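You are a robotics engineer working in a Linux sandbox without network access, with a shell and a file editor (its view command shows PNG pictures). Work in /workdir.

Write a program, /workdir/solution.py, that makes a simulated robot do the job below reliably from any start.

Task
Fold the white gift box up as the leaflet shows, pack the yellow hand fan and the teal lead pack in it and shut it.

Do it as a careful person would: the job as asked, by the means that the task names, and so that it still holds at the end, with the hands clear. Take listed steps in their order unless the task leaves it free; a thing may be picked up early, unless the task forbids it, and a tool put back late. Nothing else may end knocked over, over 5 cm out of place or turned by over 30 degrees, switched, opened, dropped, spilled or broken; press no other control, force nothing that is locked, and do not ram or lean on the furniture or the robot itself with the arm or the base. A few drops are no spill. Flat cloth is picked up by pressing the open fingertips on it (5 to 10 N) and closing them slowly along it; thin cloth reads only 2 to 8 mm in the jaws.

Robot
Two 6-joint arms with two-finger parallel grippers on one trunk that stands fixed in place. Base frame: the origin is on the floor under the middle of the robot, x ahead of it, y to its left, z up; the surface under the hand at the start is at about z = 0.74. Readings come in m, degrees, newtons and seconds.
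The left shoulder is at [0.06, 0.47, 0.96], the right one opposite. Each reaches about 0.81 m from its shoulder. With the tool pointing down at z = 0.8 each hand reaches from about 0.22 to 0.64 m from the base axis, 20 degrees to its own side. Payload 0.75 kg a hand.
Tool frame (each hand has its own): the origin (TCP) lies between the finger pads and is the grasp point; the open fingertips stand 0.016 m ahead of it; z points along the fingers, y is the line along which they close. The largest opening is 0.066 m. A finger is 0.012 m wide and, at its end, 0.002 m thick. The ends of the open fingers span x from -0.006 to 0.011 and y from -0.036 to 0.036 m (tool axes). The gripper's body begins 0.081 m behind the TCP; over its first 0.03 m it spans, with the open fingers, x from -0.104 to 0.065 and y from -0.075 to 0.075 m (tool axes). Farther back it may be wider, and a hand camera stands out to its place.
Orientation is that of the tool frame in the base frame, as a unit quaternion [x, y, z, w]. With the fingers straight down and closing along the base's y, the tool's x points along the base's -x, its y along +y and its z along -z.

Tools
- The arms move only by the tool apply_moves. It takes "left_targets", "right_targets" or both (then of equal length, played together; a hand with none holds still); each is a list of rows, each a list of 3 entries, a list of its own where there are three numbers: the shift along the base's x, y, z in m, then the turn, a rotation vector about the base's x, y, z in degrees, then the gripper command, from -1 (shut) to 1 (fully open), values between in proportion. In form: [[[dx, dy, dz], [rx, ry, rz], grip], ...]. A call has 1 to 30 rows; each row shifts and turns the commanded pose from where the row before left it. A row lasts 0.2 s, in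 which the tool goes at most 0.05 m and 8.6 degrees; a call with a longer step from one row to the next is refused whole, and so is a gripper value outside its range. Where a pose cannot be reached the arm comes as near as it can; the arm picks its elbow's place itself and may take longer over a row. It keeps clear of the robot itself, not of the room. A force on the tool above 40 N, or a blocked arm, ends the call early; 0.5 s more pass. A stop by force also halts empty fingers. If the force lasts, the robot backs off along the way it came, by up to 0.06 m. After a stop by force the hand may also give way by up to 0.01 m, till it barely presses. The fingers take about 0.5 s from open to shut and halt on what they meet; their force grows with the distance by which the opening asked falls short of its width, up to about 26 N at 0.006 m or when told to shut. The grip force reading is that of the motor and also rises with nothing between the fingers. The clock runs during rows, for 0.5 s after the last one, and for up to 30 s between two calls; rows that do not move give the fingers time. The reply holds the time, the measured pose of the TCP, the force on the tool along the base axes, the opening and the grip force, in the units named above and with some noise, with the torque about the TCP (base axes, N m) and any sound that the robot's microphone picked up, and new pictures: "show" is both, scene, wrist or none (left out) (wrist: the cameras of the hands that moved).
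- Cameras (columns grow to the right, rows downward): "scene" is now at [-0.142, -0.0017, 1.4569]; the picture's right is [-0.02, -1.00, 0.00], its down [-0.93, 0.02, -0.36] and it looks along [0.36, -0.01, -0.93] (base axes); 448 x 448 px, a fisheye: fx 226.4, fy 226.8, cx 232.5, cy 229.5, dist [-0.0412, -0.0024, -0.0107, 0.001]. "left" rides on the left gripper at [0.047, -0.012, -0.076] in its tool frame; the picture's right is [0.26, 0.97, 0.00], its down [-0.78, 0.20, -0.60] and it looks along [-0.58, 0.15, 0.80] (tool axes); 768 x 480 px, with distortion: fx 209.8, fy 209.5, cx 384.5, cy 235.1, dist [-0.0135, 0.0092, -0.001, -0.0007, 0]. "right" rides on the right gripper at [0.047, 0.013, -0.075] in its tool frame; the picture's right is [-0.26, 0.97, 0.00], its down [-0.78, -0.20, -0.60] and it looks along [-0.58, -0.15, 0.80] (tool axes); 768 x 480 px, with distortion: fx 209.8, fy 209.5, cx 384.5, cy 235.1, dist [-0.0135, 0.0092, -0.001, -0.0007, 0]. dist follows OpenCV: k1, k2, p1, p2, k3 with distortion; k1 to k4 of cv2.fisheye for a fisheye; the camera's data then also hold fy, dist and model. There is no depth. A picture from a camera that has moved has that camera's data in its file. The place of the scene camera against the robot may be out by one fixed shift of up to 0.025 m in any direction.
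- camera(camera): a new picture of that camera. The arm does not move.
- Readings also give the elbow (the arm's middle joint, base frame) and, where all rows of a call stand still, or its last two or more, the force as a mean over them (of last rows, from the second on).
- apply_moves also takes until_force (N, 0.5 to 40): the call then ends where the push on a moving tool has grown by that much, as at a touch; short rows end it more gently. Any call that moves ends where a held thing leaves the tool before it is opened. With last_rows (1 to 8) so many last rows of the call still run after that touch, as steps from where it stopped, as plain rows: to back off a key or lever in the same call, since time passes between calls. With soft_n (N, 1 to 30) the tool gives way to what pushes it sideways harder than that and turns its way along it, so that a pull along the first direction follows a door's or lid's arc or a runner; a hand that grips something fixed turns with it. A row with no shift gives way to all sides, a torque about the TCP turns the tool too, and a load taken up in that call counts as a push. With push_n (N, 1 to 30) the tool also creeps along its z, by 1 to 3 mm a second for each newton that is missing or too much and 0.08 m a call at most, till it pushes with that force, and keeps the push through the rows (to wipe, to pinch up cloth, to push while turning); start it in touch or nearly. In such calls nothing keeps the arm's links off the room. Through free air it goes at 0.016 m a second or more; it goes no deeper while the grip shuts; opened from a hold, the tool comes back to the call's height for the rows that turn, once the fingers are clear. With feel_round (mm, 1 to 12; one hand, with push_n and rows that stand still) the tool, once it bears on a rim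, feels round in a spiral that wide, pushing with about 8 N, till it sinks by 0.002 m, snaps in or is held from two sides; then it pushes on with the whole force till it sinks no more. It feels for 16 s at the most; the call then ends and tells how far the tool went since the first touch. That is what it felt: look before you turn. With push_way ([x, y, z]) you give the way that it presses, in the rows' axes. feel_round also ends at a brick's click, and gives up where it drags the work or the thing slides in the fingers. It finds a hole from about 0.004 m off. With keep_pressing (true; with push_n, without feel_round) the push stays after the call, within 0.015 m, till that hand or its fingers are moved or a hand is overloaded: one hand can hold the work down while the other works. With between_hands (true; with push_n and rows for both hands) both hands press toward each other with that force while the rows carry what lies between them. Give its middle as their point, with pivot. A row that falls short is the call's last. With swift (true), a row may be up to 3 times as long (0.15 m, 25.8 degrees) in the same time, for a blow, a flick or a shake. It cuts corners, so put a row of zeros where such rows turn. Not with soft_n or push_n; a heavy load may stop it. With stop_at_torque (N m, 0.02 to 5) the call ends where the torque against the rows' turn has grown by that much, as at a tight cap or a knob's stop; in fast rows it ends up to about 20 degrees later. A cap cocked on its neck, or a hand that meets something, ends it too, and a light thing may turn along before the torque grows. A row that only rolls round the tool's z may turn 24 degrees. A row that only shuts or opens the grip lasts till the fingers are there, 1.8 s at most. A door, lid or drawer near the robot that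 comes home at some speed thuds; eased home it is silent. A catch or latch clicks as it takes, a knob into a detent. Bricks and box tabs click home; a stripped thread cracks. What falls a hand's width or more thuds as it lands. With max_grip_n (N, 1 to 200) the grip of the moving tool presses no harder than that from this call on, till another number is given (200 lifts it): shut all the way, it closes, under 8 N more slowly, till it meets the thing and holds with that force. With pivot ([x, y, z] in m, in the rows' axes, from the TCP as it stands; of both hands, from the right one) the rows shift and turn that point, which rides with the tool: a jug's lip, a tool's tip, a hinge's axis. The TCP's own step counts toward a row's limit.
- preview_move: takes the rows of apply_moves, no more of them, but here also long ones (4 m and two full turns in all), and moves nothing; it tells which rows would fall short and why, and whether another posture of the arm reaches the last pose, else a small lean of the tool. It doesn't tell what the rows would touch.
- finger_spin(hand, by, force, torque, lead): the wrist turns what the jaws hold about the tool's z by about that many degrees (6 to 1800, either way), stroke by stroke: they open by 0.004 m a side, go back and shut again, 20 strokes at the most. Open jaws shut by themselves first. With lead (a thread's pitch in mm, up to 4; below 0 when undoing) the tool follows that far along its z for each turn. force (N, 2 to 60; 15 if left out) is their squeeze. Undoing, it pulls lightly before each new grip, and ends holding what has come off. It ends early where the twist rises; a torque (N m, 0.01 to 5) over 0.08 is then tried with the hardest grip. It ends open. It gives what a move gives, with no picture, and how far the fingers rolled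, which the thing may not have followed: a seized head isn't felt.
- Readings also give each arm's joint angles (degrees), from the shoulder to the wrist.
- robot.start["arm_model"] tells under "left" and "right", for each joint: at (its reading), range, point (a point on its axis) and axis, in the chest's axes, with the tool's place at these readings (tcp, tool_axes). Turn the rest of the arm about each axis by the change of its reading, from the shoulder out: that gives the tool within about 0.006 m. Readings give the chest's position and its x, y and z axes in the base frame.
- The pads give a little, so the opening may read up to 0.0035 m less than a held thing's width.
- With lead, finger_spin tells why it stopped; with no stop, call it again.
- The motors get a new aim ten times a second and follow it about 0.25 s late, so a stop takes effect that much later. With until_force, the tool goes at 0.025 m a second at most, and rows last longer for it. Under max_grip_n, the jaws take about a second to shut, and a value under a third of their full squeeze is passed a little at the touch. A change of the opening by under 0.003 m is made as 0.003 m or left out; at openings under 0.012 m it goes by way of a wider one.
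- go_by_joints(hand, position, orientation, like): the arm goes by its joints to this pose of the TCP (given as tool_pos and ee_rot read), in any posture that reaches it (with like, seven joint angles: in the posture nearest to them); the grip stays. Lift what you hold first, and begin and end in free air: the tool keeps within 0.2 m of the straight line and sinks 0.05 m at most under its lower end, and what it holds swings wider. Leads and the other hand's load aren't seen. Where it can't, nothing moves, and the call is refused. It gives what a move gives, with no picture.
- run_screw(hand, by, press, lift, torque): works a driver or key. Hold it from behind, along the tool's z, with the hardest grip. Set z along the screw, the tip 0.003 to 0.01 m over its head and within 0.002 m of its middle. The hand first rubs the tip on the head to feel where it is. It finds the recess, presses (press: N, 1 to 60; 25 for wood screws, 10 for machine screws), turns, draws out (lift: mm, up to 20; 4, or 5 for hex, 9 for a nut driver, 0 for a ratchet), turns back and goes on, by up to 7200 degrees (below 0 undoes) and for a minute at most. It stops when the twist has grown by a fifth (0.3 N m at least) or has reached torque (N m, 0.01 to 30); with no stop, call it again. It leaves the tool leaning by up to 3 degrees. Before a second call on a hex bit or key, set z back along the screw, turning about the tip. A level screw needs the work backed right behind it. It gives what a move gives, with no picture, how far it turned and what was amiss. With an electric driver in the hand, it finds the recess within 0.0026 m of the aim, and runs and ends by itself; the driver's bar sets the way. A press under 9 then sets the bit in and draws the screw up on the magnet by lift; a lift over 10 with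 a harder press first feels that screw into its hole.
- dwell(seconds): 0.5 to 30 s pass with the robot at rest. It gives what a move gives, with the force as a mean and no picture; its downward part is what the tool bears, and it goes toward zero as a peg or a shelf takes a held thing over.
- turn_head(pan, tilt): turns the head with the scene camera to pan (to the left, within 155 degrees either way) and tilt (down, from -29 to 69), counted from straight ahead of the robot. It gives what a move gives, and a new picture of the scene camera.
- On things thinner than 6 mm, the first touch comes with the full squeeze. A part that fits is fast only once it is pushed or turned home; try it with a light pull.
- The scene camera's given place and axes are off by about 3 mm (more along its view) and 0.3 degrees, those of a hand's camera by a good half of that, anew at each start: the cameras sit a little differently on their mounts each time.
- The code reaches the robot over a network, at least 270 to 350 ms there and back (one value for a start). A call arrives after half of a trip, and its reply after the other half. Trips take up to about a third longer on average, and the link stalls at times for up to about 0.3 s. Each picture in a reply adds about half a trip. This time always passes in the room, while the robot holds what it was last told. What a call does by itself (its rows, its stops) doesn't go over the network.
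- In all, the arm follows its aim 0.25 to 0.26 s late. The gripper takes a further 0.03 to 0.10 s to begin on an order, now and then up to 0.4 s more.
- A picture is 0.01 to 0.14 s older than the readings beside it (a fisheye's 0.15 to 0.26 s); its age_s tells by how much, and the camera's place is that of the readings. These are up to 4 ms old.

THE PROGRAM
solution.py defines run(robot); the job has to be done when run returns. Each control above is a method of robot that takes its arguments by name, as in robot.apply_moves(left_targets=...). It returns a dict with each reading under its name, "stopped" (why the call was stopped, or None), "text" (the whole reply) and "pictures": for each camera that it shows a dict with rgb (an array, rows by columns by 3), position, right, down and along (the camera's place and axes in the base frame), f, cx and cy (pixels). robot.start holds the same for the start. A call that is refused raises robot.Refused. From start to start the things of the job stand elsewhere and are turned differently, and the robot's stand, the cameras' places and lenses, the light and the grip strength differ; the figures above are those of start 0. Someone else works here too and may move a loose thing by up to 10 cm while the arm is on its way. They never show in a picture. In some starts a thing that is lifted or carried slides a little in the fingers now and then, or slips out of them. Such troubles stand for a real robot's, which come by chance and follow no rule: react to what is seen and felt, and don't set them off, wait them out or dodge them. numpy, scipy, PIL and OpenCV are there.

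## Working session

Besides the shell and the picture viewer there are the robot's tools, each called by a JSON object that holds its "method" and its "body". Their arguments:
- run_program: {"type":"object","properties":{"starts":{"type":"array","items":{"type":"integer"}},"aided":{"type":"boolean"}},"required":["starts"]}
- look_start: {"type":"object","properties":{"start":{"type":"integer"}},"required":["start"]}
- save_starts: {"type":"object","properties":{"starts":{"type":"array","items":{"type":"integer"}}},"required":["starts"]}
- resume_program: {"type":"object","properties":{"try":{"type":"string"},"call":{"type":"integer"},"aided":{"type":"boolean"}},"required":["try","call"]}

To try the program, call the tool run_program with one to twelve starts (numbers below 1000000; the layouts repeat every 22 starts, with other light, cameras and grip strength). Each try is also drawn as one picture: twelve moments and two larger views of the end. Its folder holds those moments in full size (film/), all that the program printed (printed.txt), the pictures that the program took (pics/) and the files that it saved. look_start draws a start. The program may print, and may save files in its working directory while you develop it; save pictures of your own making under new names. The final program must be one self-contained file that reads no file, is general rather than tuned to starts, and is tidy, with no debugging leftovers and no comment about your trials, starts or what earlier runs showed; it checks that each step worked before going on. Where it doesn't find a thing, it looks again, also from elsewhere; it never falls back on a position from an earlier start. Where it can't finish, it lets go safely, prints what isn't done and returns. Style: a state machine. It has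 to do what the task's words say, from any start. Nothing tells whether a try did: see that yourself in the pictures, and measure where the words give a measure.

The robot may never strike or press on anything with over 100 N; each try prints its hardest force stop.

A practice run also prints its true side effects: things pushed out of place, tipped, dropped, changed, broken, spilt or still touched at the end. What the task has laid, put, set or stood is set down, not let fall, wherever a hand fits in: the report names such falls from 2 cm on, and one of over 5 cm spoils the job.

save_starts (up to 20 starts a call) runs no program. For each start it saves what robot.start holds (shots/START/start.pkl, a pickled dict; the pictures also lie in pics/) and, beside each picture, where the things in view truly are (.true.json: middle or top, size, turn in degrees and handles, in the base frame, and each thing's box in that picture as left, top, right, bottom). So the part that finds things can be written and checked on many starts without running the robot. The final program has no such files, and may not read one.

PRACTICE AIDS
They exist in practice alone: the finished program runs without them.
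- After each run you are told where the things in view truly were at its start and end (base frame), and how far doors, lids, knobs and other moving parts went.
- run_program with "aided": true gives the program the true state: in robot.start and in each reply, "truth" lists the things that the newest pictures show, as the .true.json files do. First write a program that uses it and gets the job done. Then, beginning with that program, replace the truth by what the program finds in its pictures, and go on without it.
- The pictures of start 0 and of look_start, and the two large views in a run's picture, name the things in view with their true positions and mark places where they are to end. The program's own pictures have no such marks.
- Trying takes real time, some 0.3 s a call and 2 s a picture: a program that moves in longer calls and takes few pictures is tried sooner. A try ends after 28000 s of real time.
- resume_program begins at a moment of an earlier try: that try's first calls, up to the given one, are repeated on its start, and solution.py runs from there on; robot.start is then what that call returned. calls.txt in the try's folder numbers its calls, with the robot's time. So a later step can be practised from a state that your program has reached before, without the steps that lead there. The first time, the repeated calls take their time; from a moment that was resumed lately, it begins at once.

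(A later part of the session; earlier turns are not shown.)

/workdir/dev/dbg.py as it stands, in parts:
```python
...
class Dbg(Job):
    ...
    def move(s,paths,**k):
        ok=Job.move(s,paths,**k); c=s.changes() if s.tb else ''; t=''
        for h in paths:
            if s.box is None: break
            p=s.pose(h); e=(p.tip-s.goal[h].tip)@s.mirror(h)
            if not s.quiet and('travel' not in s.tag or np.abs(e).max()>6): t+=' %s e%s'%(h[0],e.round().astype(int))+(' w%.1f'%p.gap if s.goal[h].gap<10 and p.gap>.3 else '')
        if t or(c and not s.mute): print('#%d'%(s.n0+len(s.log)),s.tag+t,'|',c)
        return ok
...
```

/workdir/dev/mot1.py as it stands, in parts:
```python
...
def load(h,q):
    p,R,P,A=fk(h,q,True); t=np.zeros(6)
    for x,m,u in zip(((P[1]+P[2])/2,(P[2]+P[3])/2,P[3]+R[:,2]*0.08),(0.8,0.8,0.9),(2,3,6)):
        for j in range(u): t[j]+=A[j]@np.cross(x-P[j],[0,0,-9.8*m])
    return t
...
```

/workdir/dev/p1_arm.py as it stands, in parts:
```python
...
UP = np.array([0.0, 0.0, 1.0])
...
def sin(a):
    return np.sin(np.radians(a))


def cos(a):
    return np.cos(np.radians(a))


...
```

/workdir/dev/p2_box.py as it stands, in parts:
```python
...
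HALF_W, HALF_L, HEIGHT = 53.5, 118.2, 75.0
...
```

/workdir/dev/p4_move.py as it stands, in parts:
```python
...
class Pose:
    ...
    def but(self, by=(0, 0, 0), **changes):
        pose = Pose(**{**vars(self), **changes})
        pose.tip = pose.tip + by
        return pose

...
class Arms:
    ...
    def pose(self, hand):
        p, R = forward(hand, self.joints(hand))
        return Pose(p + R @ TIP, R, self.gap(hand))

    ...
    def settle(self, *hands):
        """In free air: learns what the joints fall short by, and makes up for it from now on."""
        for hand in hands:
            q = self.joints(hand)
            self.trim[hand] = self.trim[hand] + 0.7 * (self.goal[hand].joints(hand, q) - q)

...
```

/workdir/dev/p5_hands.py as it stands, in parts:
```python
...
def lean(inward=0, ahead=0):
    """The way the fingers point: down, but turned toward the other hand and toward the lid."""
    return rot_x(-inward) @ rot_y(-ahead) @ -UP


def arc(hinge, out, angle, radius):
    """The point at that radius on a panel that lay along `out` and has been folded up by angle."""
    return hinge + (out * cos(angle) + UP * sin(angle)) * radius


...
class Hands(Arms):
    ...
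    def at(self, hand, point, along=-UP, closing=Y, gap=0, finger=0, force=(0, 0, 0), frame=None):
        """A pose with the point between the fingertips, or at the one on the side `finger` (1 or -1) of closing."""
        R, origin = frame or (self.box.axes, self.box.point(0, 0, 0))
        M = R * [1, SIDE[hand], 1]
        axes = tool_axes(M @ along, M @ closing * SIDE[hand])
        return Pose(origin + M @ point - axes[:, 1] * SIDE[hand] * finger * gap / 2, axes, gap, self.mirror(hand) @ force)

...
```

```bash
cd /workdir; cat dev/b3.py dev/dbg.py dev/lg.py dev/t3.py dev/dry.py; cat dev/state.py
```

```text
def roll(m,h,inner,tool,r,top,down=0,slack=2):
    peak=arc(np.array([0,HALF_L,75.85]),Y,90+top,4.7)+arc(0,Y,inner-90,.75)
    tip=peak+arc(0,Y,inner,r)
    gap=min(66,(119+slack-tip[1])/sin(tool))
    return m.at(h,tip,X*sin(8)-arc(0,Y,tool,1),-arc(0,Y,tool+90,1),gap,-1,-down*UP)
def body(m):
    h='left'; o='right'; m.quiet=False; g=partial(m.side_grip,h); R=partial(roll,m,h)
    m.move({h:[g(90,160,60,12,32,-1,1),g(90,185,50,12,24,-1,1),R(203,23,11,13,0,3)]},step=6,turn=4,rest=1,show='both')
    q=m.pose(o).but(gap=0)
    def top(gap,z,down=0): return m.at(o,[0,122,z],-UP,-X*cos(5)+Y*sin(5)*-1,gap,0,-down*UP)
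    m.move({o:[q,q.but(15*UP),m.at(o,[0,60,110],lean(10),-X),top(66,100),top(66,82)]},rest=1,show='wrist'); m.settle(o)
    m.move({o:[top(66,72),top(66,70,8)]},step=5,rest=1,show='wrist')
    for gap,z in((54,68),(42,65),(32,63)):
        m.move({o:top(gap,z,8)},step=5,rest=1,show='both')
    for t,down in((40,8),(70,12),(90,14)):
        m.move({h:R(203,23,11,t,down,2)},rest=2,show='wrist'); print(m.reply['left_ft_force'],m.goal[h].gap,m.gap(h))
    m.move({h:R(203,23,11,80,0,2)},rest=1,show='wrist')
    for inner,tool,r in((215,48,18),(235,70,22),(252,84,26),(264,90,30)):
        m.move({h:R(inner,tool,r,85,0,1)}, step=6, turn=4, rest=1, show='wrist')
    m.move({h:R(270,90,30,90).but(gap=0)},rest=3,show='both')
    m.move({h:R(270,90,30,90).but(gap=40)},rest=5,show='both')
import pickle,time,traceback,sys
np.set_printoptions(precision=1,suppress=True,linewidth=200)
def short(n): return n if ' ' not in n else ''.join(w[0] for w in n.split())
TN={'back wall':'back','front wall':'front','lid':'lid','tuck flap':'flap'}
for _h in HANDS:
    for a,b in(('front ear','front ear'),('back ear','back ear'),('lid wing','wing'),('outer wall','outer'),('wall top','top'),('inner wall','inner')): TN[_h+' '+a]=_h+' '+b
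def caller():
    f=sys._getframe(2); n=[]
    while f and len(n)<2:
        if f.f_code.co_name[0]!='_' and f.f_code.co_name not in('move','call','sure','view','_row','note','<dictcomp>','<listcomp>','body','run','<module>','_run_code','_run_module_code','_run_module','run_path'): n.append(f.f_code.co_name[:10])
        f=f.f_back
    return '<'.join(n)
class Dbg(Job):
    SKIP=('robot','reply','log','sight','goal','box','t0','n0','quiet','mute','shape','tt','last','tag','side_grip')
    def __init__(s,robot):
        s.n0=0; s.log=[]; s.tag=''; s.quiet=False; s.mute=False; s.tf={}; s.tb=None; s.last={}; s.tt={}; s.gauge=np.zeros(3)
        Job.__init__(s,robot); s.t0=time.time(); s.truth(robot.start)
    def truth(s,r):
        for t in r.get('truth') or []:
            n=t['name'].replace('white gift box','').strip(); s.tt[n]=t
            if 'now' in t: s.tf[TN.get(n,n)]=t['now']
            if n=='': s.tb=(round(t['centre'][0]*1000),round(t['centre'][1]*1000),t['yaw']+90,t.get('tilt'))
    def changes(s):
        now={short(k):round(v) for k,v in s.tf.items()}; now['box']=s.tb
        d={k:v for k,v in now.items() if (v!=s.last.get(k) if k=='box' else abs(v-s.last.get(k,0))>1)}; s.last.update(d)
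        return ' '.join('%s=%s'%kv for kv in sorted(d.items())).replace(', ',',')
    def note(s,*a): print('  .',*a)
    def call(s,control,**a):
        r=Job.call(s,control,**a); s.truth(r); s.tag=caller()
        s.log.append(dict(tag=s.tag,control=control,r=r,goal={h:vars(g) for h,g in s.goal.items()},error=dict(s.sight.error),tf=dict(s.tf),tb=s.tb,tt=dict(s.tt),n=s.n0+len(s.log)+1,gauge=s.gauge,state=pickle.dumps(s.state())))
        snd=[l for l in r['text'].split('\n') if 'sound' in l or 'click' in l or 'hear' in l or 'reach' in l]
        if snd or r['stopped']: print('  !!',s.n0+len(s.log),r['stopped'],snd)
        return r
    def move(s,paths,**k):
        ok=Job.move(s,paths,**k); c=s.changes() if s.tb else ''; t=''
        for h in paths:
            if s.box is None: break
            p=s.pose(h); e=(p.tip-s.goal[h].tip)@s.mirror(h)
            if not s.quiet and('travel' not in s.tag or np.abs(e).max()>6): t+=' %s e%s'%(h[0],e.round().astype(int))+(' w%.1f'%p.gap if s.goal[h].gap<10 and p.gap>.3 else '')
        if t or(c and not s.mute): print('#%d'%(s.n0+len(s.log)),s.tag+t,'|',c)
        return ok
    def survey(s):
        q=s.quiet; s.quiet=True; r=Job.survey(s); s.quiet=q
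        if s.tb: s.gauge=s.box.place-s.tb[:3]
        print('box',s.box.place,'gauge',s.gauge); return r
    def look(s,cameras,doubt=None,*a,**k):
        n=Job.look(s,cameras,doubt,*a,**k)
        if s.log: s.log[-1]['state']=pickle.dumps(s.state())
        print('  look',s.n0+len(s.log),'t%.0f'%s.reply['time_s'],s.box.place.round(),'err',s.box.place-s.gauge-s.tb[:3] if s.tb else '',sum(n.values()),' '.join('%s=%.0f/%.0f(%d)'%(short(f),s.box.folds[f],s.tf.get(f,np.nan),n[f]) for f in doubt or {})); return n
    def state(s):
        d={k:v for k,v in vars(s).items() if k not in s.SKIP}
        d.update(goal={h:vars(g) for h,g in s.goal.items()},error=s.sight.error,box=s.box and vars(s.box)); return d
    def restore(s,blob,n):
        import base64
        d=pickle.loads(base64.b64decode(blob)); s.n0=n
        s.goal={h:Pose(**g) for h,g in d.pop('goal').items()}; s.sight.error=d.pop('error'); s.box=Box(**d.pop('box')); vars(s).update(d); s.changes()
    def done(s):
        if s.log: s.log[-1]['state']=pickle.dumps(s.state())
        pickle.dump(s.log,open('log.pkl','wb')); print('real %.0f'%(time.time()-s.t0),s.tb,' '.join('%s=%.0f'%(short(n),v) for n,v in sorted(s.tf.items()) if abs(v)>1))
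def run(robot):
    m=Dbg(robot)
    if 'STATE' in globals(): m.restore(*STATE)
    try: body(m)
    except Exception: print(traceback.format_exc().strip().split('\n')[-1][:200],[f.name+':%d'%f.lineno for f in traceback.extract_tb(sys.exc_info()[2])][1:])
    finally: m.done()
"""lg.py RUN a b [names] : per-call forces, tips and true folds"""
import sys,glob
exec(open('/workdir/dev/viewer.py').read().split("if __name__")[0])
np.set_printoptions(precision=1,suppress=True,linewidth=200)
L=pickle.load(open(sorted(glob.glob(f'/workdir/runs/{sys.argv[1]}*'))[-1]+'/log.pkl','rb'))
sh=lambda n: n if ' ' not in n else ''.join(w[0] for w in n.split())
for l in L:
    if int(sys.argv[2])<=l['n']<=int(sys.argv[3]):
        r=l['r']; st=pickle.loads(l['state']); b=Box(**st['box']); _,P=logged(l) if l['tb'] else (0,{})
        print(l['n'],l['tag'][:14].ljust(14),'t%.0f'%r['time_s'],*['%s %s g%.1f F%s'%(h[0],b.local(P[h].tip),P[h].gap,np.round(r[h+'_ft_force']).astype(int)) for h in HANDS],l['tb'],*['%s=%.0f'%(sh(k),v) for k,v in l['tf'].items() if sh(k) in sys.argv[4:]])
import sys
exec(open('/workdir/dev/dry.py').read().split("if __name__=='__main__':\n    a=sys")[0])
m=Dry((391,-3,2)); m.box.folds.update({'back':77,'front':77,'lid':-88,'left wing':88,'right wing':81,'left outer':90,'left top':53,'left inner':127,'left back ear':90,'left front ear':90,'right back ear':76,'right front ear':69})
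m.headroom=175; m.tb=(376,-2,4); m.gauge=0; m.eyes='f'
m.goal={'left':m.side_grip('left',88,132,66,13,48,-1,1),'right':m.at('right',[0,45,3],lean(10),-X)}; m.q={h:m.goal[h].joints(h) for h in HANDS}; m.shape=None; m.reply['left_ft_force']=0
exec(open('/workdir/dev/b3.py').read()); body(m); sheet(m.ims,5)
"""dry.py x,y,yaw|all step,step [eyes] [moves] : kinematic dry run, reports reach and clearance, draws the end pose of moves"""
import sys,os
exec(open(os.path.dirname(os.path.abspath(__file__))+'/viewer.py').read().split("if __name__")[0])
for f in('p5_hands','p6_job','dbg')+tuple(os.environ.get('X','').split()): exec(open(f'{D}/{f}.py').read())
LAY=[(365,-142,-29),(305,-15,-31),(312,18,4),(331,29,-7),(338,-105,30),(341,78,-24),(259,34,-14),(337,9,-9),(296,-35,-16),(299,-58,-15),(323,2,-30),(291,80,13),(318,58,-6),(332,-47,0),(254,22,5),(297,-46,2),(283,-63,-4),(281,18,-10),(287,-13,-6),(329,-56,24),(282,-70,-24),(286,-5,-23)]
class Dry(Job):
    def __init__(s,place):
        s.box=Box(place); s.ims=[]; s.t=0; s.n=0; s.eyes=''; s.only=None; s.headroom=120; s.shape=None; s.mute=False; s.near='right'
        s.goal={h:Pose([310,SIDE[h]*130+np.clip(place[1],-60,60),850],rot_x(-SIDE[h]*30)@rot_z(-SIDE[h]*50)@tool_axes(-UP,Y),66) for h in HANDS}; s.q={h:s.goal[h].joints(h) for h in HANDS}
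        s.reply={'text':'click','stopped':None}
    def pose(s,h): return s.goal[h]
    def settle(s,*a): pass
    def gap(s,h): return max(s.goal[h].gap,1)
    def felt(s,h): return s.goal[h].force
    def call(s,*a,**k): pass
    def look(s,*a,**k): return dict.fromkeys(NAMES,50)
    def move(s,paths,step=30,turn=7,rest=0,**k):
        tag=caller(); s.n+=1; W={}; free='travel' in tag or 'let_go' in tag
        paths={h:p if isinstance(p,list) else [p] for h,p in paths.items()}
        B=box_solids(s.shape if s.shape and not free else s.box)
        for i in range(max(map(len,paths.values()))):
            legs={h:(s.goal[h],p[min(i,len(p)-1)]) for h,p in paths.items()}
            n=1+int(max(max(np.linalg.norm(b.tip-a.tip)/step,np.linalg.norm(to_vector(b.axes@a.axes.T))/turn) for a,b in legs.values())); s.t+=n*.2
            for j in range(1,n+1):
                for h,(a,b) in legs.items():
                    s.goal[h]=a.toward(b,j/n); q=s.goal[h].joints(h,s.q[h])
                    if q is None: W[h+' UNREACH']=s.goal[h].tip; continue
                    if (q<JOINT_MIN).any() or (q>JOINT_MAX).any() or np.abs(q-s.q[h]).max()>60: W[h+' LIMIT']=q.round()
                    if q[4]<15: W[h+' singular']=min(W.get(h+' singular',99),round(q[4]))
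                    if q[2]<30: W[h+' stretched']=round(q[2])
                    s.q[h]=q
                if (j==n or j%3==0) and not s.mute:
                    S={h:hand_solids(s.goal[h],h) for h in HANDS}
                    hits=[('L'+a,'R'+b,d) for a,b,d in near(S['left'],S['right'],24)]
                    for h in paths:
                        hits+=[(h[0]+a,b,d) for a,b,d in near(S[h],ROOM,22) if not(b=='table' and(a[0]=='f' or d>12))]
                        if free: hits+=[(h[0]+a,b,d) for a,b,d in near(S[h],B,3) if not(a[0]=='f' and b=='floor')]
                    for a,b,d in hits: W[a+'/'+b]=min(W.get(a+'/'+b,99),d)
        s.t+=0.9+rest*.2
        for h in HANDS if not s.mute else():
            for a,b,d in near(hand_solids(s.goal[h],h),B,5):
                if a[0]!='f' or a=='fore' or (d<.01 and os.environ.get('F')): W[h[0]+a+'/'+b]=d
        if W and not s.mute: print(' ',s.n,tag,str(W).replace("'",'').replace('array',''))
        if(s.only is None and not free) or s.n in(s.only or()): s.ims+=[draw(s.shape if s.shape and not free else s.box,s.goal,s.box.axes@EYES[e],text='%d %s'%(s.n,tag),size=(260,240),scale=.6) for e in s.eyes if not s.mute]
        if free: s.shape=None
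        return True
if __name__=='__main__':
    a=sys.argv[1]
    for place in LAY if a=='all' else [LAY[int(i)] for i in a.split(',')]:
        m=Dry(place); m.eyes=sys.argv[3] if len(sys.argv)>3 else ''; print(LAY.index(place),place)
        if len(sys.argv)>4: m.only=list(map(int,sys.argv[4:]))
        for step in sys.argv[2].split(','): m.mute=step[0]=='_'; eval('m.'+step.lstrip('_').replace(';',',')+('' if step[-1]==')' else '()'))
    print('time',round(m.t))
    if m.ims: sheet(m.ims,5 if len(m.eyes)==1 else 6 if len(m.eyes)==3 else 4)
import sys,pickle,glob,base64
L=pickle.load(open(sorted(glob.glob(f'/workdir/runs/{sys.argv[1]}*'))[-1]+'/log.pkl','rb'))
l=[l for l in L if l['n']==int(sys.argv[2])][0]
open('/workdir/dev/st.py','w').write('STATE=(%r,%d)\n'%(base64.b64encode(l['state']),l['n'])); print(l['tag'],l['r']['time_s'])
```

```bash
cd /workdir; cat dev/p3_see.py; cat dev/viewer.py dev/ov.py
```

```text
# ---------------------------------------------------------------- seeing

def is_mat(c):
    return (c[..., 1] > 1.3 * c[..., 0] + 3) & (c[..., 1] > 1.02 * c[..., 2]) & (c[..., 0] < 95)


def is_card(c, white):
    return (c[..., 0] > 0.78 * c[..., 1]) & (c[..., 2] > 0.68 * c[..., 1]) & (c[..., 1] > 0.36 * white)


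class View:
    """One picture, with the camera's pose as it was read and as it is reckoned to be."""

    def __init__(self, name, reply):
        picture = reply['pictures'][name]
        self.name, self.lens = name, picture
        self.rgb = cv2.GaussianBlur(np.asarray(picture['rgb'], np.float32), (0, 0), 0.7)
        u, _, v = np.linalg.svd(np.array([picture['right'], picture['down'], picture['along']]).T)
        self.read = (np.array(picture['position']) * 1000, u @ v)
        self.at, self.axes = self.read
        self.joints = joint_readings(reply, name) if name in HANDS else None
        self.slack = np.zeros(6)
        self.white = 170.0

    def corrected(self, error):
        """The camera's pose, given the errors of the joints' zeros and of its mount."""
        at, axes = self.read
        if self.joints is None:
            return at + error[:3], to_matrix(error[3:]) @ axes
        p0, R0 = forward(self.name, self.joints)
        p, R = forward(self.name, self.joints + error[:6])
        return p + R @ ((at - p0) @ R0 + error[6:9]), R @ to_matrix(error[9:]) @ R0.T @ axes

    def locate(self, error):
        at, axes = self.corrected(error)
        self.at, self.axes = at + self.slack[:3], to_matrix(self.slack[3:]) @ axes

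    def pixels(self, points):
        return self.through_lens((np.asarray(points) - self.at) @ self.axes)

    def through_lens(self, q):
        d = self.lens['dist']
        if self.lens['model'] == 'fisheye':
            r = np.hypot(q[..., 0], q[..., 1]) + 1e-9
            angle = np.arctan2(r, q[..., 2])
            k = angle * np.polyval([d[3], d[2], d[1], d[0], 1], angle ** 2) / r
            x, y = q[..., 0] * k, q[..., 1] * k
        else:
            depth = np.maximum(q[..., 2], 0.01)
            a, b = q[..., 0] / depth, q[..., 1] / depth
            r2 = np.minimum(a * a + b * b, 9)
            k = np.polyval([d[4], d[1], d[0], 1], r2)
            x = a * k + 2 * d[2] * a * b + d[3] * (r2 + 2 * a * a)
            y = b * k + d[2] * (r2 + 2 * b * b) + 2 * d[3] * a * b
        return np.stack([self.lens['cx'] + self.lens['f'] * x, self.lens['cy'] + self.lens['fy'] * y], -1)

    def colours(self, pixels):
        pixels = np.clip(pixels, -50, 2000).astype(np.float32)
        return cv2.remap(self.rgb, pixels[..., 0], pixels[..., 1], cv2.INTER_LINEAR)

    def from_above(self, xs, ys, height):
        x, y = np.meshgrid(xs, ys, indexing='ij')
        return self.colours(self.pixels(np.stack([x, y, np.full_like(x, TABLE + height)], -1)))


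def joint_readings(reply, hand):
    return np.array(reply[hand + '_joint angles'])[[0, 1, 3, 4, 5, 6]]


def find_blank(view):
    """Rough place of the flat blank in a picture of the scene camera, or None."""
    step, reach = 4.0, 85
    xs, ys = np.arange(-200, 1000, step), np.arange(-700, 700, step)
    top = view.from_above(xs, ys, CARD)
    mat = is_mat(top)
    card = is_card(top, 170) & (cv2.blur(mat.astype(np.float32), (61, 61)) > 0.03)
    evidence = card.astype(np.float32) - mat
    best = (0.45, None)
    for yaw in range(-180, 180, 3):
        shape = np.zeros((2 * reach + 1, 2 * reach + 1), np.uint8)
        for *_, outline in PANELS.values():
            cv2.fillPoly(shape, [np.round((outline @ rot_z(yaw)[:2, :2].T)[:, ::-1] / step + reach).astype(np.int32)], 1)
        pattern = 2.0 * shape - cv2.dilate(shape, np.ones((13, 13)))
        score = cv2.matchTemplate(evidence, pattern.astype(np.float32), cv2.TM_CCORR) / np.abs(pattern).sum()
        i, j = np.unravel_index(score.argmax(), score.shape)
        if score[i, j] > best[0]:
            best = (score[i, j], Box([xs[i + reach], ys[j + reach], yaw]))
    return best[1]


def fingertip_pixels(views):
    """The near corners of the two open fingertips, from several pictures of one hand's camera."""
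    view = views[0]
    lightest = np.max([v.rgb[..., 1] for v in views], axis=0)
    found = []
    for s in (1, -1):
        guess = np.round(fingertip_guess(view, s, np.zeros(12))).astype(int)
        patch = lightest[guess[1] - 16:guess[1] + 17, guess[0] - 16:guess[0] + 17]
        patch = cv2.resize(patch, None, fx=4, fy=4, interpolation=cv2.INTER_LINEAR)
        dark, light = np.percentile(patch, (4, 70))
        v, u = np.nonzero(patch < (dark + light) / 2)
        outward = (-0.7 * s, -0.7) if s * SIDE[view.name] < 0 else (-0.25 * s, -0.97)
        k = np.argmax(u * outward[0] + v * outward[1])
        clear = light > 2.2 * dark and 4 < u[k] < 128 and 4 < v[k] < 128
        found.append(guess - 16 + (np.array([u[k], v[k]]) + 0.5) / 4 - 0.5 if clear else None)
    return found


def fingertip_guess(view, s, error):
    p, R = forward(view.name, view.joints + error[:6])
    at, axes = view.corrected(error)
    return view.through_lens((p + R @ [8.5, 33.0 * s, 16.0] - at) @ axes)


def model_edges(view, frames):
    """The edge samples in view: their numbers, places, pixels, pixel normals, and whether card lies behind."""
    R = np.array([frames[name][0] for name in NAMES])[EDGE_PANEL]
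    at = np.einsum('nij,nj->ni', R, EDGE_AT) + np.array([frames[name][1] for name in NAMES])[EDGE_PANEL]
    out, face = np.einsum('nij,nj->ni', R, EDGE_OUT), R[:, :, 2]
    facing = (face * unit(view.at - at)).sum(1)
    at = at + face * np.sign(facing)[:, None] * CARD / 2
    pixel = view.pixels(at)
    along = unit(view.pixels(at + np.cross(face, out)) - pixel)
    normal = view.pixels(at + out) - pixel
    normal = unit(normal - along * (normal * along).sum(1)[:, None])
    height, width = view.rgb.shape[:2]
    distance = np.linalg.norm(at - view.at, axis=1)
    seen = ((np.abs(facing) > 0.12) & ((at - view.at) @ view.axes[:, 2] > 0.3 * distance)
            & (pixel > 4).all(1) & (pixel < [width - 5, height - 5]).all(1))
    k = np.nonzero(seen)[0]
    aside = unit(out[k] - unit(at[k] - view.at) * (out[k] * unit(at[k] - view.at)).sum(1)[:, None]) * 3
    hidden = first_hit(frames, view.at, at[k]) < 1 - 8 / distance[k]
    behind = first_hit(frames, view.at, at[k] + aside) < np.inf
    k, behind = k[~hidden], behind[~hidden]
    return k, at[k], pixel[k], normal[k], behind


def match_edges(view, frames, reach):
    """For each edge sample, where the picture shows the edge: number, place, normal and miss in pixels."""
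    k, at, pixel, normal, behind = model_edges(view, frames)
    k, at, pixel, normal = k[~behind], at[~behind], pixel[~behind], normal[~behind]
    if not len(k):
        return k, at, normal, np.zeros(0)
    steps = np.arange(-reach - 4, reach + 4.1, 0.5)
    profile = view.colours(pixel[:, None] + steps[:, None] * normal[:, None])
    drop = profile[:, 6:-10, 0] - profile[:, 10:-6, 0]
    drop *= is_card(profile[:, :-16], view.white) & is_mat(profile[:, 16:])
    rows, best = np.arange(len(k)), drop.argmax(1)
    good = (drop[rows, best] > 15) & (best > 0) & (best < drop.shape[1] - 1)
    best = np.clip(best, 1, drop.shape[1] - 2)
    a, b, c = drop[rows, best - 1], drop[rows, best], drop[rows, best + 1]
    miss = steps[8:-8][best] + 0.25 * (a - c) / np.minimum(a - 2 * b + c, -1e-6) * ((a > 0) & (c > 0))
    return k[good], at[good], normal[good], miss[good]


class Sight:
    """Fits the box model to pictures, and learns on the way how far the arms and cameras are out."""

    PRIOR = {'left': [1.5, 1.5, 1.5, 3, 3, 3, 2, 2, 2, 0.25, 0.25, 0.25], 'scene': [15, 15, 15, 0.3, 0.3, 0.3]}
    PRIOR['right'] = PRIOR['left']
    SLACK = np.array([0.7, 0.7, 0.7, 0.12, 0.12, 0.12])

    def __init__(self):
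        self.error = {name: np.zeros(len(prior)) for name, prior in self.PRIOR.items()}
        self.fingertips = {}

    def _camera_slope(self, view):
        """How the camera's pose changes with each error."""
        error = self.error[view.name]
        at, axes = view.corrected(error)
        moved = [view.corrected(error + 0.01 * e) for e in np.eye(len(error))]
        return np.array([np.r_[a - at, to_vector(R @ axes.T)] for a, R in moved]).T / 0.01

    def _fingertip_rows(self, hand):
        view, found = self.fingertips[hand]
        error = self.error[hand]
        for s, pixel in zip((1, -1), found):
            if pixel is not None:
                guess = fingertip_guess(view, s, error)
                yield np.array([fingertip_guess(view, s, error + 0.01 * e) - guess for e in np.eye(12)]).T / 0.01, pixel - guess

    def fit(self, views, box, reaches, place_doubt=(30, 30, 10), fold_doubt=None, learn=False):
        """Moves box onto the pictures. Gives the edge points that agree, per panel."""
        start, fold_doubt = box.copy(), fold_doubt or {}
        names = list(self.PRIOR) if learn else []
        doubt = [place_doubt, [fold_doubt.get(name, 0.01) for name in FOLDS]]
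        doubt += [self.PRIOR[name] for name in names] + [self.SLACK] * len(views)
        ends = np.cumsum([len(d) for d in doubt])
        span = [slice(end - len(d), end) for end, d in zip(ends, doubt)]
        weight = 1 / np.concatenate(doubt) ** 2
        for reach in reaches:
            off = [box.place - start.place, [box.folds[name] - start.folds[name] for name in FOLDS]]
            off = np.concatenate(off + [self.error[name] for name in names] + [v.slack for v in views])
            frames, slopes, misses, panels = box.frames(), [], [], []
            for view, own in zip(views, span[-len(views):]):
                view.locate(self.error[view.name])
                k, at, normal, miss = match_edges(view, frames, reach)
                pixel = view.pixels(at)
                shift = np.stack([((view.pixels(at + 0.1 * e) - pixel) * normal).sum(1) / 0.1 for e in np.eye(3)], 1)

                def turn(centre):
                    return np.radians(np.cross(at - centre, shift))

                slope = np.zeros((len(k), len(off)))
                slope[:, :3] = np.c_[shift[:, :2], turn(box.point(0, 0, 0))[:, 2]]
                for j, name in enumerate(FOLDS):
                    R, t = frames[name]
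                    axis = R @ np.cross(PANELS[name][2], UP)
                    slope[:, 3 + j] = turn(R @ PANELS[name][1] + t) @ axis * CARRIES[EDGE_PANEL[k], j]
                slope[:, own] = -np.c_[shift, turn(view.at)]
                if learn:
                    slope[:, span[2 + names.index(view.name)]] = slope[:, own] @ self._camera_slope(view)
                slopes.append(slope), misses.append(miss), panels.append(EDGE_PANEL[k])
            slope, miss, panels = np.vstack(slopes), np.concatenate(misses), np.concatenate(panels)
            fixed, pull = np.diag(weight), -weight * off
            for hand in self.fingertips if learn else ():
                block = span[2 + names.index(hand)]
                for rows, gap in self._fingertip_rows(hand):
                    fixed[block, block] += rows.T @ rows / 0.7 ** 2
                    pull[block] += rows.T @ gap / 0.7 ** 2
            step = np.zeros(len(off))
            for scale in np.geomspace(reach, max(reach / 8, 0.6), 6):
                trust = 1 / (1 + ((miss - slope @ step) / scale) ** 2) ** 2
                step = np.linalg.solve(fixed + (slope.T * trust) @ slope, pull + slope.T @ (trust * miss))
            box.place += step[:3]
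            for name, change in zip(FOLDS, step[span[1]]):
                box.folds[name] += change
            for name, block in zip(names, span[2:]):
                self.error[name] = self.error[name] + step[block]
            for view, own in zip(views, span[-len(views):]):
                view.slack = view.slack + step[own]
        for view in views:
            view.locate(self.error[view.name])
        agree = panels[np.abs(miss - slope @ step) < 1.2]
        return {name: int((agree == i).sum()) for i, name in enumerate(NAMES)}


import os,pickle,sys
D=os.path.dirname(os.path.abspath(__file__))
if 'Pose' not in globals():
    for f in('p1_arm','p2_box','p3_see','p4_move'): exec(open(f'{D}/{f}.py').read())
from scipy.spatial import ConvexHull
def cub(x,y,z): return np.array([[a,b,c] for a in x for b in y for c in z],float)
def parts(gap):
    P={}
    for s in(1,-1):
        P['f%+d'%s]=np.vstack([cub((-3.5,8.5),(0,2),(16,)),cub((-32,32),(5,26),(-50,)),cub((-25,25),(5,22),(-78,))])*[1,s,1]+[0,s*gap/2,0]
    P['rail']=cub((-33,28),(-75,75),(-78,-101)); P['cam']=cub((28,65),(-25,25),(-72,-95)); P['d405']=cub((-104,-33),(-22,22),(-88,-135)); P['body']=cub((-30,30),(-30,30),(-101,-200))
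    return P
def hand_solids(pose,hand=None):
    p=pose.tip-pose.axes@TIP; S={k:v@pose.axes.T+p for k,v in parts(pose.gap).items()}
    if hand:
        q=pose.joints(hand,np.array([50,30,90,0,60,0]))
        if q is not None:
            e,w,R,ax=chain(hand,q); c=cub((-25,25),(-25,25),(-25,25)); S['fore']=np.vstack([c+e,c+w])
    return S
def box_solids(box):
    return {n:np.vstack([np.c_[PANELS[n][3],np.full(len(PANELS[n][3]),z)] for z in(-.75,.75)])@R.T+t for n,(R,t) in box.frames().items()}
def dist(A,B):
    """GJK-like (Frank-Wolfe) distance between convex point sets; 0 when they overlap"""
    x=A.mean(0)-B.mean(0); S=[]
    from scipy.optimize import nnls
    for i in range(30):
        s=A[np.argmin(A@x)]-B[np.argmax(B@x)]
        if x@x-x@s<1e-2*max(np.linalg.norm(x),1e-3): break
        S.append(s); M=np.array(S).T; w,_=nnls(np.vstack([M,np.full(len(S),1e4)]),np.r_[0,0,0,1e4]); x=M@w/w.sum(); S=[a for a,b in zip(S,w) if b>0]
        if x@x<1e-4: return 0.
    return float(np.linalg.norm(x))
def near(A,B,lim=6):
    out=[]
    for a,P in A.items():
        for b,Q in B.items():
            if ((P.min(0)-Q.max(0)>lim)|(Q.min(0)-P.max(0)>lim)).any(): continue
            d=dist(P,Q)
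            if d<lim: out.append((a,b,round(d,1)))
    return out
ROOM={'table':cub((100,800),(-700,700),(700,740)),'plate':cub((-100,180),(-600,600),(810,830))}
def draw(box,poses,eye,centre=None,size=(330,300),scale=0.8,text=''):
    eye=unit(eye); r=unit(np.cross(UP if abs(eye[2])<.99 else [1,0,0],eye)); u=np.cross(eye,r); c=box.point(20,0,80) if centre is None else centre
    im=np.full((size[1],size[0],3),(60,110,60),np.uint8); Z=np.full(im.shape[:2],-1e9)
    S=[(v,(255,255,255) if 'ear' not in n and 'wing' not in n else (200,220,255)) for n,v in box_solids(box).items()]+[(cub((100,180),(-300,300),(810,830)),(60,60,60))]
    for h,p in poses.items(): S+=[(v,((230,120,90) if h=='left' else (90,120,230)) if k[0]=='f' and k!='fore' else (130,130,140)) for k,v in hand_solids(p,h).items()]
    for v,col in S:
        H=ConvexHull(v,qhull_options='QJ'); q=np.c_[size[0]/2+(v-c)@r*scale,size[1]/2-(v-c)@u*scale,(v-c)@eye]
        for t,e in zip(H.simplices,H.equations):
            if e[:3]@eye<=1e-3: continue
            m=np.zeros(im.shape[:2],np.uint8); cv2.fillConvexPoly(m,np.round(q[t,:2]*8).astype(np.int32),1,shift=3); yy,xx=np.nonzero(m)
            if not len(yy): continue
            try: k=np.linalg.solve(np.c_[q[t,:2],np.ones(3)],q[t,2])
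            except Exception: continue
            z=np.clip(k[0]*xx+k[1]*yy+k[2],q[t,2].min(),q[t,2].max()); ok=z>Z[yy,xx]; Z[yy[ok],xx[ok]]=z[ok]
            im[yy[ok],xx[ok]]=np.array(col)*(0.62+0.38*(e[:3]@unit(eye+0.7*u+0.4*r)))
    cv2.putText(im,text,(3,12),0,.4,(255,255,0)); return im
def sheet(ims,cols,name='/workdir/v.png'):
    ims=ims+[np.zeros_like(ims[0])]*(-len(ims)%cols)
    cv2.imwrite(name,np.vstack([np.hstack(ims[i:i+cols]) for i in range(0,len(ims),cols)])[...,::-1])
def logged(l):
    r=l['r']; P={}
    for h in HANDS:
        p,R=forward(h,joint_readings(r,h)+l['error'][h][:6]); P[h]=Pose(p+R@TIP,R,r[h+'_width']*1000)
    b=Box(np.array(l['tb'][:3],float)+l.get('gauge',0),{n:l['tf'].get(n,0) for n in FOLDS}); return b,P
EYES={'f':[-1,0,0.001],'l':[0,1,0.001],'r':[0,-1,0.001],'t':[0,0,1],'a':[-1,0.8,0.8],'b':[-1,-0.8,0.8],'c':[0.6,1,0.7],'k':[1,0,0.001]}
if __name__=='__main__':
    import glob
    L=pickle.load(open(sorted(glob.glob(f'/workdir/runs/{sys.argv[1]}*'))[-1]+'/log.pkl','rb')); ims=[]
    for a in sys.argv[3:]:
        for i in (range(*map(int,a.split(':'))) if ':' in a else [int(a)]):
            l=[l for k,l in enumerate(L) if l.get('n',k+1)==i][0]; b,P=logged(l)
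            ims+=[draw(b,P,b.axes@EYES[e],text='%d %s'%(i,l['tag'])) for e in sys.argv[2]]
    sheet(ims,4 if len(sys.argv[2])!=3 else 3)
"""ov.py RUN n[:hand].. : wrist picture of call n with the model drawn in (gauge-corrected truth)"""
import sys,glob
exec(open('/workdir/dev/viewer.py').read().split("if __name__")[0])
L=pickle.load(open(sorted(glob.glob(f'/workdir/runs/{sys.argv[1]}*'))[-1]+'/log.pkl','rb')); ims=[]
for a in sys.argv[2:]:
    n,_,c=a.partition(':'); l=[l for l in L if l['n']==int(n)][0]
    for h in l['r']['pictures']:
        if c and h[0]!=c[0]: continue
        v=View(h,l['r']); v.locate(l['error'][h]); st=pickle.loads(l['state']); b=Box(**st['box']) if 'own' in c or l['tb'] is None else logged(l)[0]
        im=(255*(l['r']['pictures'][h]['rgb']/255)**.75).astype(np.uint8); k=2 if 'z' not in c else 4; im=cv2.resize(im,None,fx=k,fy=k,interpolation=cv2.INTER_CUBIC)
        if 'raw' not in c:
          for p in model_edges(v,b.frames())[2]: cv2.circle(im,tuple(np.round((p+.5)*k-.5).astype(int)),1,(255,0,0),-1)
        if h=='scene': im=cv2.resize(im[70*k:270*k,72*k:392*k],(768,480))
        else:
            im=im[::-1,::-1]
            im=cv2.resize(im,(768,480),interpolation=cv2.INTER_AREA) if 'z' not in c else cv2.resize(im[130*k:370*k,192*k:576*k],(768,480),interpolation=cv2.INTER_AREA)
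        im=im.copy(); cv2.putText(im,f"{n} {h} {l['tag']}",(3,14),0,.5,(255,255,0)); ims.append(im)
sheet(ims,min(2,len(ims)))
```

```bash
cd /workdir; python3 dev/lg.py 038 108 130 lo lt li front back lfe lbe rfe rbe; python3 dev/lg.py 041 117 135 lo lt li front back rfe rbe; python3 - <<'E'
import pickle,glob
L=pickle.load(open(glob.glob('/workdir/runs/038*')[0]+'/log.pkl','rb'))
for k,t in L[-1]['tt'].items(): print(k,t)
E
```

```text
108 scoop<raise_si t298 l [  0.7 197.   48.8] g1.0 F[  9 -10  -4] r [ -1.8 -45.2   1. ] g0.0 F[ 2 -1 18] (390, -4, 2.0, 0) lbe=81 li=69 rbe=82 lt=10 back=78 lo=6 rfe=69 front=87 lfe=68
109 raise_side     t300 l [ -1.1 187.6  76.7] g1.0 F[  8 -10  -8] r [ -2.5 -44.6   1. ] g0.0 F[ 2 -1 18] (389, -4, 2.0, 0) lbe=81 li=53 rbe=82 lt=8 back=78 lo=27 rfe=69 front=83 lfe=70
110 raise_side     t302 l [ -2.6 162.  105.3] g1.0 F[-6  3 -6] r [ -2.9 -43.7   1.9] g0.0 F[ 1 -2 20] (389, -4, 3.0, 0) lbe=81 li=37 rbe=82 lt=5 back=78 lo=52 rfe=69 front=77 lfe=77
111 raise_side     t305 l [ -1.9 109.3 119.8] g0.8 F[-8 12 -6] r [ -2.9 -43.7   1.9] g0.0 F[ 1 -1 20] (389, -3, 2.0, 0) lbe=88 li=18 rbe=82 lt=1 back=77 lo=86 rfe=69 front=77 lfe=88
112 raise_side     t308 l [ -3.2 174.7  98.2] g1.0 F[  8 -13  -8] r [ -3.1 -43.5   1. ] g0.0 F[ 2 -1 19] (388, -3, 3.0, 0) lbe=81 li=36 rbe=82 lt=3 back=77 lo=46 rfe=69 front=77 lfe=75
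113 raise_side     t313 l [  0.1 233.3  76.5] g66.0 F[-4  3  4] r [ -3.1 -43.5   1. ] g0.0 F[ 2 -1 19] (388, -3, 3.0, 0) lbe=81 li=36 rbe=82 lt=3 back=77 lo=40 rfe=69 front=77 lfe=71
114                t315 l [ -1.5 222.4  46.9] g66.0 F[-7  3  4] r [ -3.1 -43.5   1. ] g0.0 F[ 2  0 19] (388, -3, 3.0, 0) lbe=81 li=36 rbe=82 lt=3 back=77 lo=40 rfe=69 front=77 lfe=71
115                t317 l [ -1.  179.4  58.2] g65.8 F[-1  2 -6] r [ -3.1 -43.5   1. ] g0.0 F[ 2 -1 17] (388, -3, 3.0, 0) lbe=81 li=42 rbe=82 lt=6 back=77 lo=59 rfe=69 front=76 lfe=80
116                t320 l [ -0.4 136.8  65.7] g66.0 F[-6  5  2] r [ -3.6 -44.    0.6] g0.0 F[ 1 -1 17] (388, -3, 3.0, 0) lbe=89 li=45 rbe=82 lt=6 back=76 lo=88 rfe=69 front=76 lfe=89
117                t322 l [  2.  120.3  67.8] g45.7 F[-6  5  4] r [ -3.6 -44.    0.6] g0.0 F[ 3  0 19] (388, -3, 3.0, 0) lbe=94 li=81 rbe=82 lt=15 back=76 lo=91 rfe=69 front=76 lfe=94
118                t325 l [  0.8 113.2  55.7] g36.2 F[-7  6  2] r [ -3.6 -44.    0.6] g0.0 F[ 3  0 18] (388, -3, 3.0, 0) lbe=90 li=127 rbe=82 lt=14 back=76 lo=90 rfe=69 front=76 lfe=90
119                t327 l [  1.4 104.8  38.1] g25.5 F[-5  5  5] r [ -3.6 -44.    0.6] g0.0 F[ 3  0 18] (388, -3, 3.0, 0) lbe=90 li=127 rbe=82 lt=27 back=76 lo=90 rfe=69 front=76 lfe=90
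120                t330 l [  1.3 107.4  35.1] g16.5 F[-7  5 12] r [ -3.6 -44.    0.6] g0.0 F[ 2  0 16] (388, -3, 3.0, 0) lbe=90 li=122 rbe=82 lt=43 back=76 lo=90 rfe=69 front=76 lfe=90
121                t332 l [  1.7 111.7  33. ] g7.0 F[-10  15  21] r [ -3.6 -44.    0.6] g0.0 F[ 2  0 18] (388, -3, 3.0, 0) lbe=90 li=124 rbe=82 lt=54 back=77 lo=90 rfe=69 front=76 lfe=90
122                t334 l [  2.7 111.4  28.5] g40.0 F[ 4 -9 -2] r [ -3.6 -44.    0.6] g0.0 F[ 1 -1 19] (388, -3, 3.0, 0) lbe=89 li=115 rbe=82 lt=44 back=77 lo=90 rfe=69 front=77 lfe=89
117                t323 l [  0.1 113.7  59.3] g40.0 F[-1 -1  6] r [ -3.6 -44.    0.6] g0.0 F[ 2  0 18] (388, -3, 3.0, 0) li=89 rbe=82 lt=18 back=76 lo=89 rfe=69 front=76
118                t327 l [ -0.6 113.6  58.7] g40.0 F[-1 -1  5] r [  -0.5 -122.8   80.9] g66.0 F[2 2 3] (388, -3, 3.0, 0) li=92 rbe=82 lt=18 back=76 lo=89 rfe=69 front=76
119                t329 l [  0.1 114.2  58.7] g40.0 F[-1  0  5] r [  -0.1 -122.4   71.2] g65.5 F[-4 -2 14] (388, -3, 3.0, 0) li=93 rbe=83 lt=18 back=76 lo=89 rfe=69 front=76
120                t331 l [ -0.2 114.3  57.9] g40.0 F[-1 -1  6] r [  -1.8 -122.5   69.5] g52.7 F[-4 -2 16] (388, -3, 3.0, 0) li=94 rbe=84 lt=18 back=76 lo=89 rfe=69 front=76
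121                t332 l [ -0.7 114.7  57.5] g40.0 F[-1  0  5] r [  -3.8 -120.2   66.1] g40.8 F[-4  1 17] (388, -3, 3.0, 0) li=95 rbe=88 lt=17 back=76 lo=88 rfe=69 front=76
122                t334 l [ -0.7 114.7  57.5] g40.0 F[0 0 5] r [  -3.3 -121.9   63.6] g31.2 F[-6 -5 15] (388, -3, 3.0, 0) li=96 rbe=87 lt=17 back=76 lo=88 rfe=69 front=76
123                t336 l [  0.6 114.1  56.1] g42.0 F[ 0  2 18] r [  -3.3 -121.9   63.6] g31.2 F[-7 -4 15] (388, -3, 3.0, 0) li=96 rbe=88 lt=22 back=91 lo=89 rfe=69 front=76
124                t338 l [ -0.2 114.8  52.1] g47.5 F[-2  2 21] r [  -3.  -121.6   63.2] g31.0 F[-6 -3 15] (388, -3, 3.0, 0) li=96 rbe=88 lt=31 back=91 lo=88 rfe=69 front=76
125                t339 l [ -0.8 114.6  50. ] g49.0 F[ 0  0 24] r [  -3.  -121.6   63.2] g31.0 F[-5 -3 14] (388, -3, 3.0, 0) li=96 rbe=88 lt=33 back=91 lo=88 rfe=69 front=76
126                t342 l [  2.3 110.6  58.2] g46.5 F[0 0 0] r [  -4.3 -121.2   62.4] g30.7 F[-5 -1 17] (388, -3, 3.0, 0) li=76 rbe=88 lt=20 back=92 lo=87 rfe=69 front=76
127                t344 l [  1.  108.5  56.8] g29.0 F[-1  0 -2] r [  -3.3 -121.4   63.2] g31.0 F[-5 -2 16] (388, -3, 3.0, 0) li=107 rbe=88 lt=21 back=91 lo=88 rfe=69 front=76
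128                t347 l [  0.8 109.1  54.9] g21.0 F[-5  6  3] r [  -3.3 -121.4   63.2] g31.0 F[-3 -1 16] (389, -3, 3.0, 0) li=123 rbe=88 lt=24 back=91 lo=90 rfe=69 front=76
129                t349 l [  1.1 108.5  54.2] g14.7 F[-1  1  3] r [  -3.4 -120.3   63.7] g31.5 F[0 2 5] (389, -3, 3.0, 0) li=125 rbe=89 lt=33 back=91 lo=90 rfe=69 front=76
130                t352 l [  3.1 109.9  55.1] g13.0 F[ 3 -3  3] r [  -3.4 -120.3   64. ] g31.5 F[0 1 2] (390, -3, 2.0, 0) li=121 rbe=89 lt=41 back=91 lo=90 rfe=69 front=76
131                t354 l [  3.3 112.4  53.6] g6.3 F[ 5 -8 11] r [  -3.4 -120.3   64. ] g31.8 F[0 1 0] (390, -3, 2.0, 0) li=128 rbe=89 lt=48 back=91 lo=90 rfe=69 front=76
132                t357 l [  3.1 112.6  53.2] g40.3 F[ 1 -1  1] r [  -3.4 -120.3   64. ] g31.8 F[0 1 1] (390, 1, 2.0, 0) li=108 rbe=81 lt=30 back=86 lo=89 rfe=69 front=77
 {'name': 'white gift box', 'centre': [0.388, -0.003, 0.741], 'size': [0.236, 0.107, 0.002], 'yaw': -87.0, 'tilt': 0, 'foot_top_z': [0.74, 0.742]}
yellow hand fan {'name': 'yellow hand fan', 'centre': [0.448, 0.446, 0.774], 'size': [0.188, 0.06, 0.067], 'yaw': -15.0, 'tilt': 0, 'foot_top_z': [0.74, 0.807]}
inside {'name': 'white gift box inside', 'top': [0.392, -0.003, 0.742], 'size': [0.197, 0.081], 'yaw': -87.0}
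teal lead pack {'name': 'teal lead pack', 'centre': [0.445, -0.299, 0.751], 'size': [0.09, 0.024, 0.022], 'yaw': -166.0, 'tilt': 0, 'foot_top_z': [0.74, 0.762]}
right lid wing {'name': 'white gift box right lid wing', 'centre': [0.518, -0.111, 0.833], 'handles': [[0.533, -0.115, 0.862]], 'moves': 'turns', 'axis': [-0.98, -0.03, 0.17], 'pivot': [0.513, -0.107, 0.806], 'now': 81.9, 'shut_open': [90.0, 0.0]}
left lid wing {'name': 'white gift box left lid wing', 'centre': [0.511, 0.113, 0.831], 'handles': [[0.526, 0.114, 0.86]], 'moves': 'turns', 'axis': [0.98, 0.04, -0.2], 'pivot': [0.504, 0.112, 0.804], 'now': 89.3, 'shut_open': [90.0, 0.0]}
left back ear {'name': 'white gift box left back ear', 'centre': [0.421, 0.114, 0.781], 'handles': [[0.403, 0.114, 0.782]], 'moves': 'turns', 'axis': [0.23, 0.01, 0.97], 'pivot': [0.445, 0.115, 0.778], 'now': 89.4, 'shut_open': [90.0, 0.0]}
right back ear {'name': 'white gift box right back ear', 'centre': [0.432, -0.121, 0.781], 'handles': [[0.414, -0.124, 0.781]], 'moves': 'turns', 'axis': [-0.23, -0.01, -0.97], 'pivot': [0.455, -0.116, 0.778], 'now': 81.7, 'shut_open': [90.0, 0.0]}
left front ear {'name': 'white gift box left front ear', 'centre': [0.345, 0.111, 0.781], 'handles': [[0.363, 0.112, 0.782]], 'moves': 'turns', 'axis': [0.23, 0.01, -0.97], 'pivot': [0.321, 0.11, 0.778], 'now': 89.4, 'shut_open': [90.0, 0.0]}
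right front ear {'name': 'white gift box right front ear', 'centre': [0.354, -0.129, 0.781], 'handles': [[0.371, -0.135, 0.781]], 'moves': 'turns', 'axis': [-0.23, -0.01, 0.97], 'pivot': [0.331, -0.122, 0.778], 'now': 68.7, 'shut_open': [90.0, 0.0]}
left wall top {'name': 'white gift box left wall top', 'centre': [0.383, 0.114, 0.818], 'moves': 'turns', 'axis': [1.0, 0.04, 0.0], 'pivot': [0.383, 0.115, 0.816], 'now': 43.7, 'shut_open': [90.0, 0.0]}
left inner wall {'name': 'white gift box left inner wall', 'centre': [0.384, 0.098, 0.785], 'handles': [[0.384, 0.088, 0.758]], 'moves': 'turns', 'axis': [1.0, 0.04, 0.0], 'pivot': [0.383, 0.112, 0.819], 'now': 115.0, 'shut_open': [90.0, 0.0]}
right wall top {'name': 'white gift box right wall top', 'centre': [0.397, -0.199, 0.742], 'moves': 'turns', 'axis': [-1.0, -0.05, 0.0], 'pivot': [0.397, -0.196, 0.742], 'now': -0.2, 'shut_open': [90.0, 0.0]}
right inner wall {'name': 'white gift box right inner wall', 'centre': [0.398, -0.236, 0.741], 'handles': [[0.399, -0.265, 0.741]], 'moves': 'turns', 'axis': [-1.0, -0.03, 0.0], 'pivot': [0.397, -0.199, 0.741], 'now': 0.0, 'shut_open': [90.0, 0.0]}
left outer wall {'name': 'white gift box left outer wall', 'centre': [0.383, 0.115, 0.779], 'moves': 'turns', 'axis': [1.0, 0.04, 0.0], 'pivot': [0.383, 0.115, 0.741], 'now': 89.7, 'shut_open': [90.0, 0.0]}
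right outer wall {'name': 'white gift box right outer wall', 'centre': [0.395, -0.159, 0.741], 'moves': 'turns', 'axis': [-1.0, -0.04, 0.0], 'pivot': [0.394, -0.121, 0.741], 'now': 0.4, 'shut_open': [90.0, 0.0]}
front wall {'name': 'white gift box front wall', 'centre': [0.326, -0.006, 0.777], 'moves': 'turns', 'axis': [-0.04, 1.0, 0.0], 'pivot': [0.335, -0.006, 0.741], 'now': 76.7, 'shut_open': [90.0, 0.0]}
back wall {'name': 'white gift box back wall', 'centre': [0.45, -0.001, 0.778], 'moves': 'turns', 'axis': [0.04, -1.0, 0.0], 'pivot': [0.442, -0.001, 0.741], 'now': 77.0, 'shut_open': [90.0, 0.0]}
lid {'name': 'white gift box lid', 'centre': [0.51, 0.002, 0.804], 'moves': 'turns', 'axis': [0.04, -1.0, 0.0], 'pivot': [0.459, 0.0, 0.814], 'now': -88.4, 'shut_open': [90.0, 0.0]}
```

```bash
cd /workdir; cat > dev/b3.py <<'E'
def roll(m,h,inner,tool,r,top,down=0,slack=2):
    peak=arc(np.array([0,HALF_L,75.85]),Y,90+top,4.7)+arc(0,Y,inner-90,.75)
    tip=peak+arc(0,Y,inner,r)
    gap=min(66,(119+slack-tip[1])/sin(tool))
    return m.at(h,tip,X*sin(8)-arc(0,Y,tool,1),-arc(0,Y,tool+90,1),gap,-1,-down*UP)
def square(m,o):
    q=m.pose(o).but(gap=0)
    def top(gap,z,down=0,y=124.5,a=6.5): return m.at(o,[0,y,z],-UP,-X*cos(a)+Y*sin(a),gap,0,-down*UP)
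    m.move({o:[q,q.but(15*UP),m.at(o,[0,60,110],lean(10),-X),top(66,100),top(66,82)]},rest=1,show='wrist'); m.settle(o)
    m.move({o:[top(66,72),top(66,70,8)]},step=5,rest=1,show='wrist')
    for gap,z in((54,68),(42,65),(32,63)):
        m.move({o:top(gap,z,8)},step=5,rest=1,show='both')
def body(m):
    h='left'; o='right'; m.quiet=False; g=partial(m.side_grip,h); R=partial(roll,m,h)
    square(m,o)
    for outer, inner, tool, gap, radius, pull in ((90, 155, 52, 58, 18, 1.5),(90, 180, 58, 46, 24, 1.5), (90, 205, 68, 42, 31, 1.5), (90, 228, 80, 36, 38, 1.5),
                                                      (90, 250, 88, 25, 45, 1.5), (90, 263, 90, 14, 50, 1.5), (90, 270, 90, 7, 53, 1.5),(90, 270, 90, 0, 53, 0),(90, 270, 90, 40, 53, 0)):
        m.move({h: g(outer, inner, gap, radius, tool, -1 if gap!=40 else 0, 1, pull)}, step=6, turn=4, rest=2, show='both')
E
./mr b3 038_start2 116
```

```text
 320.3
```

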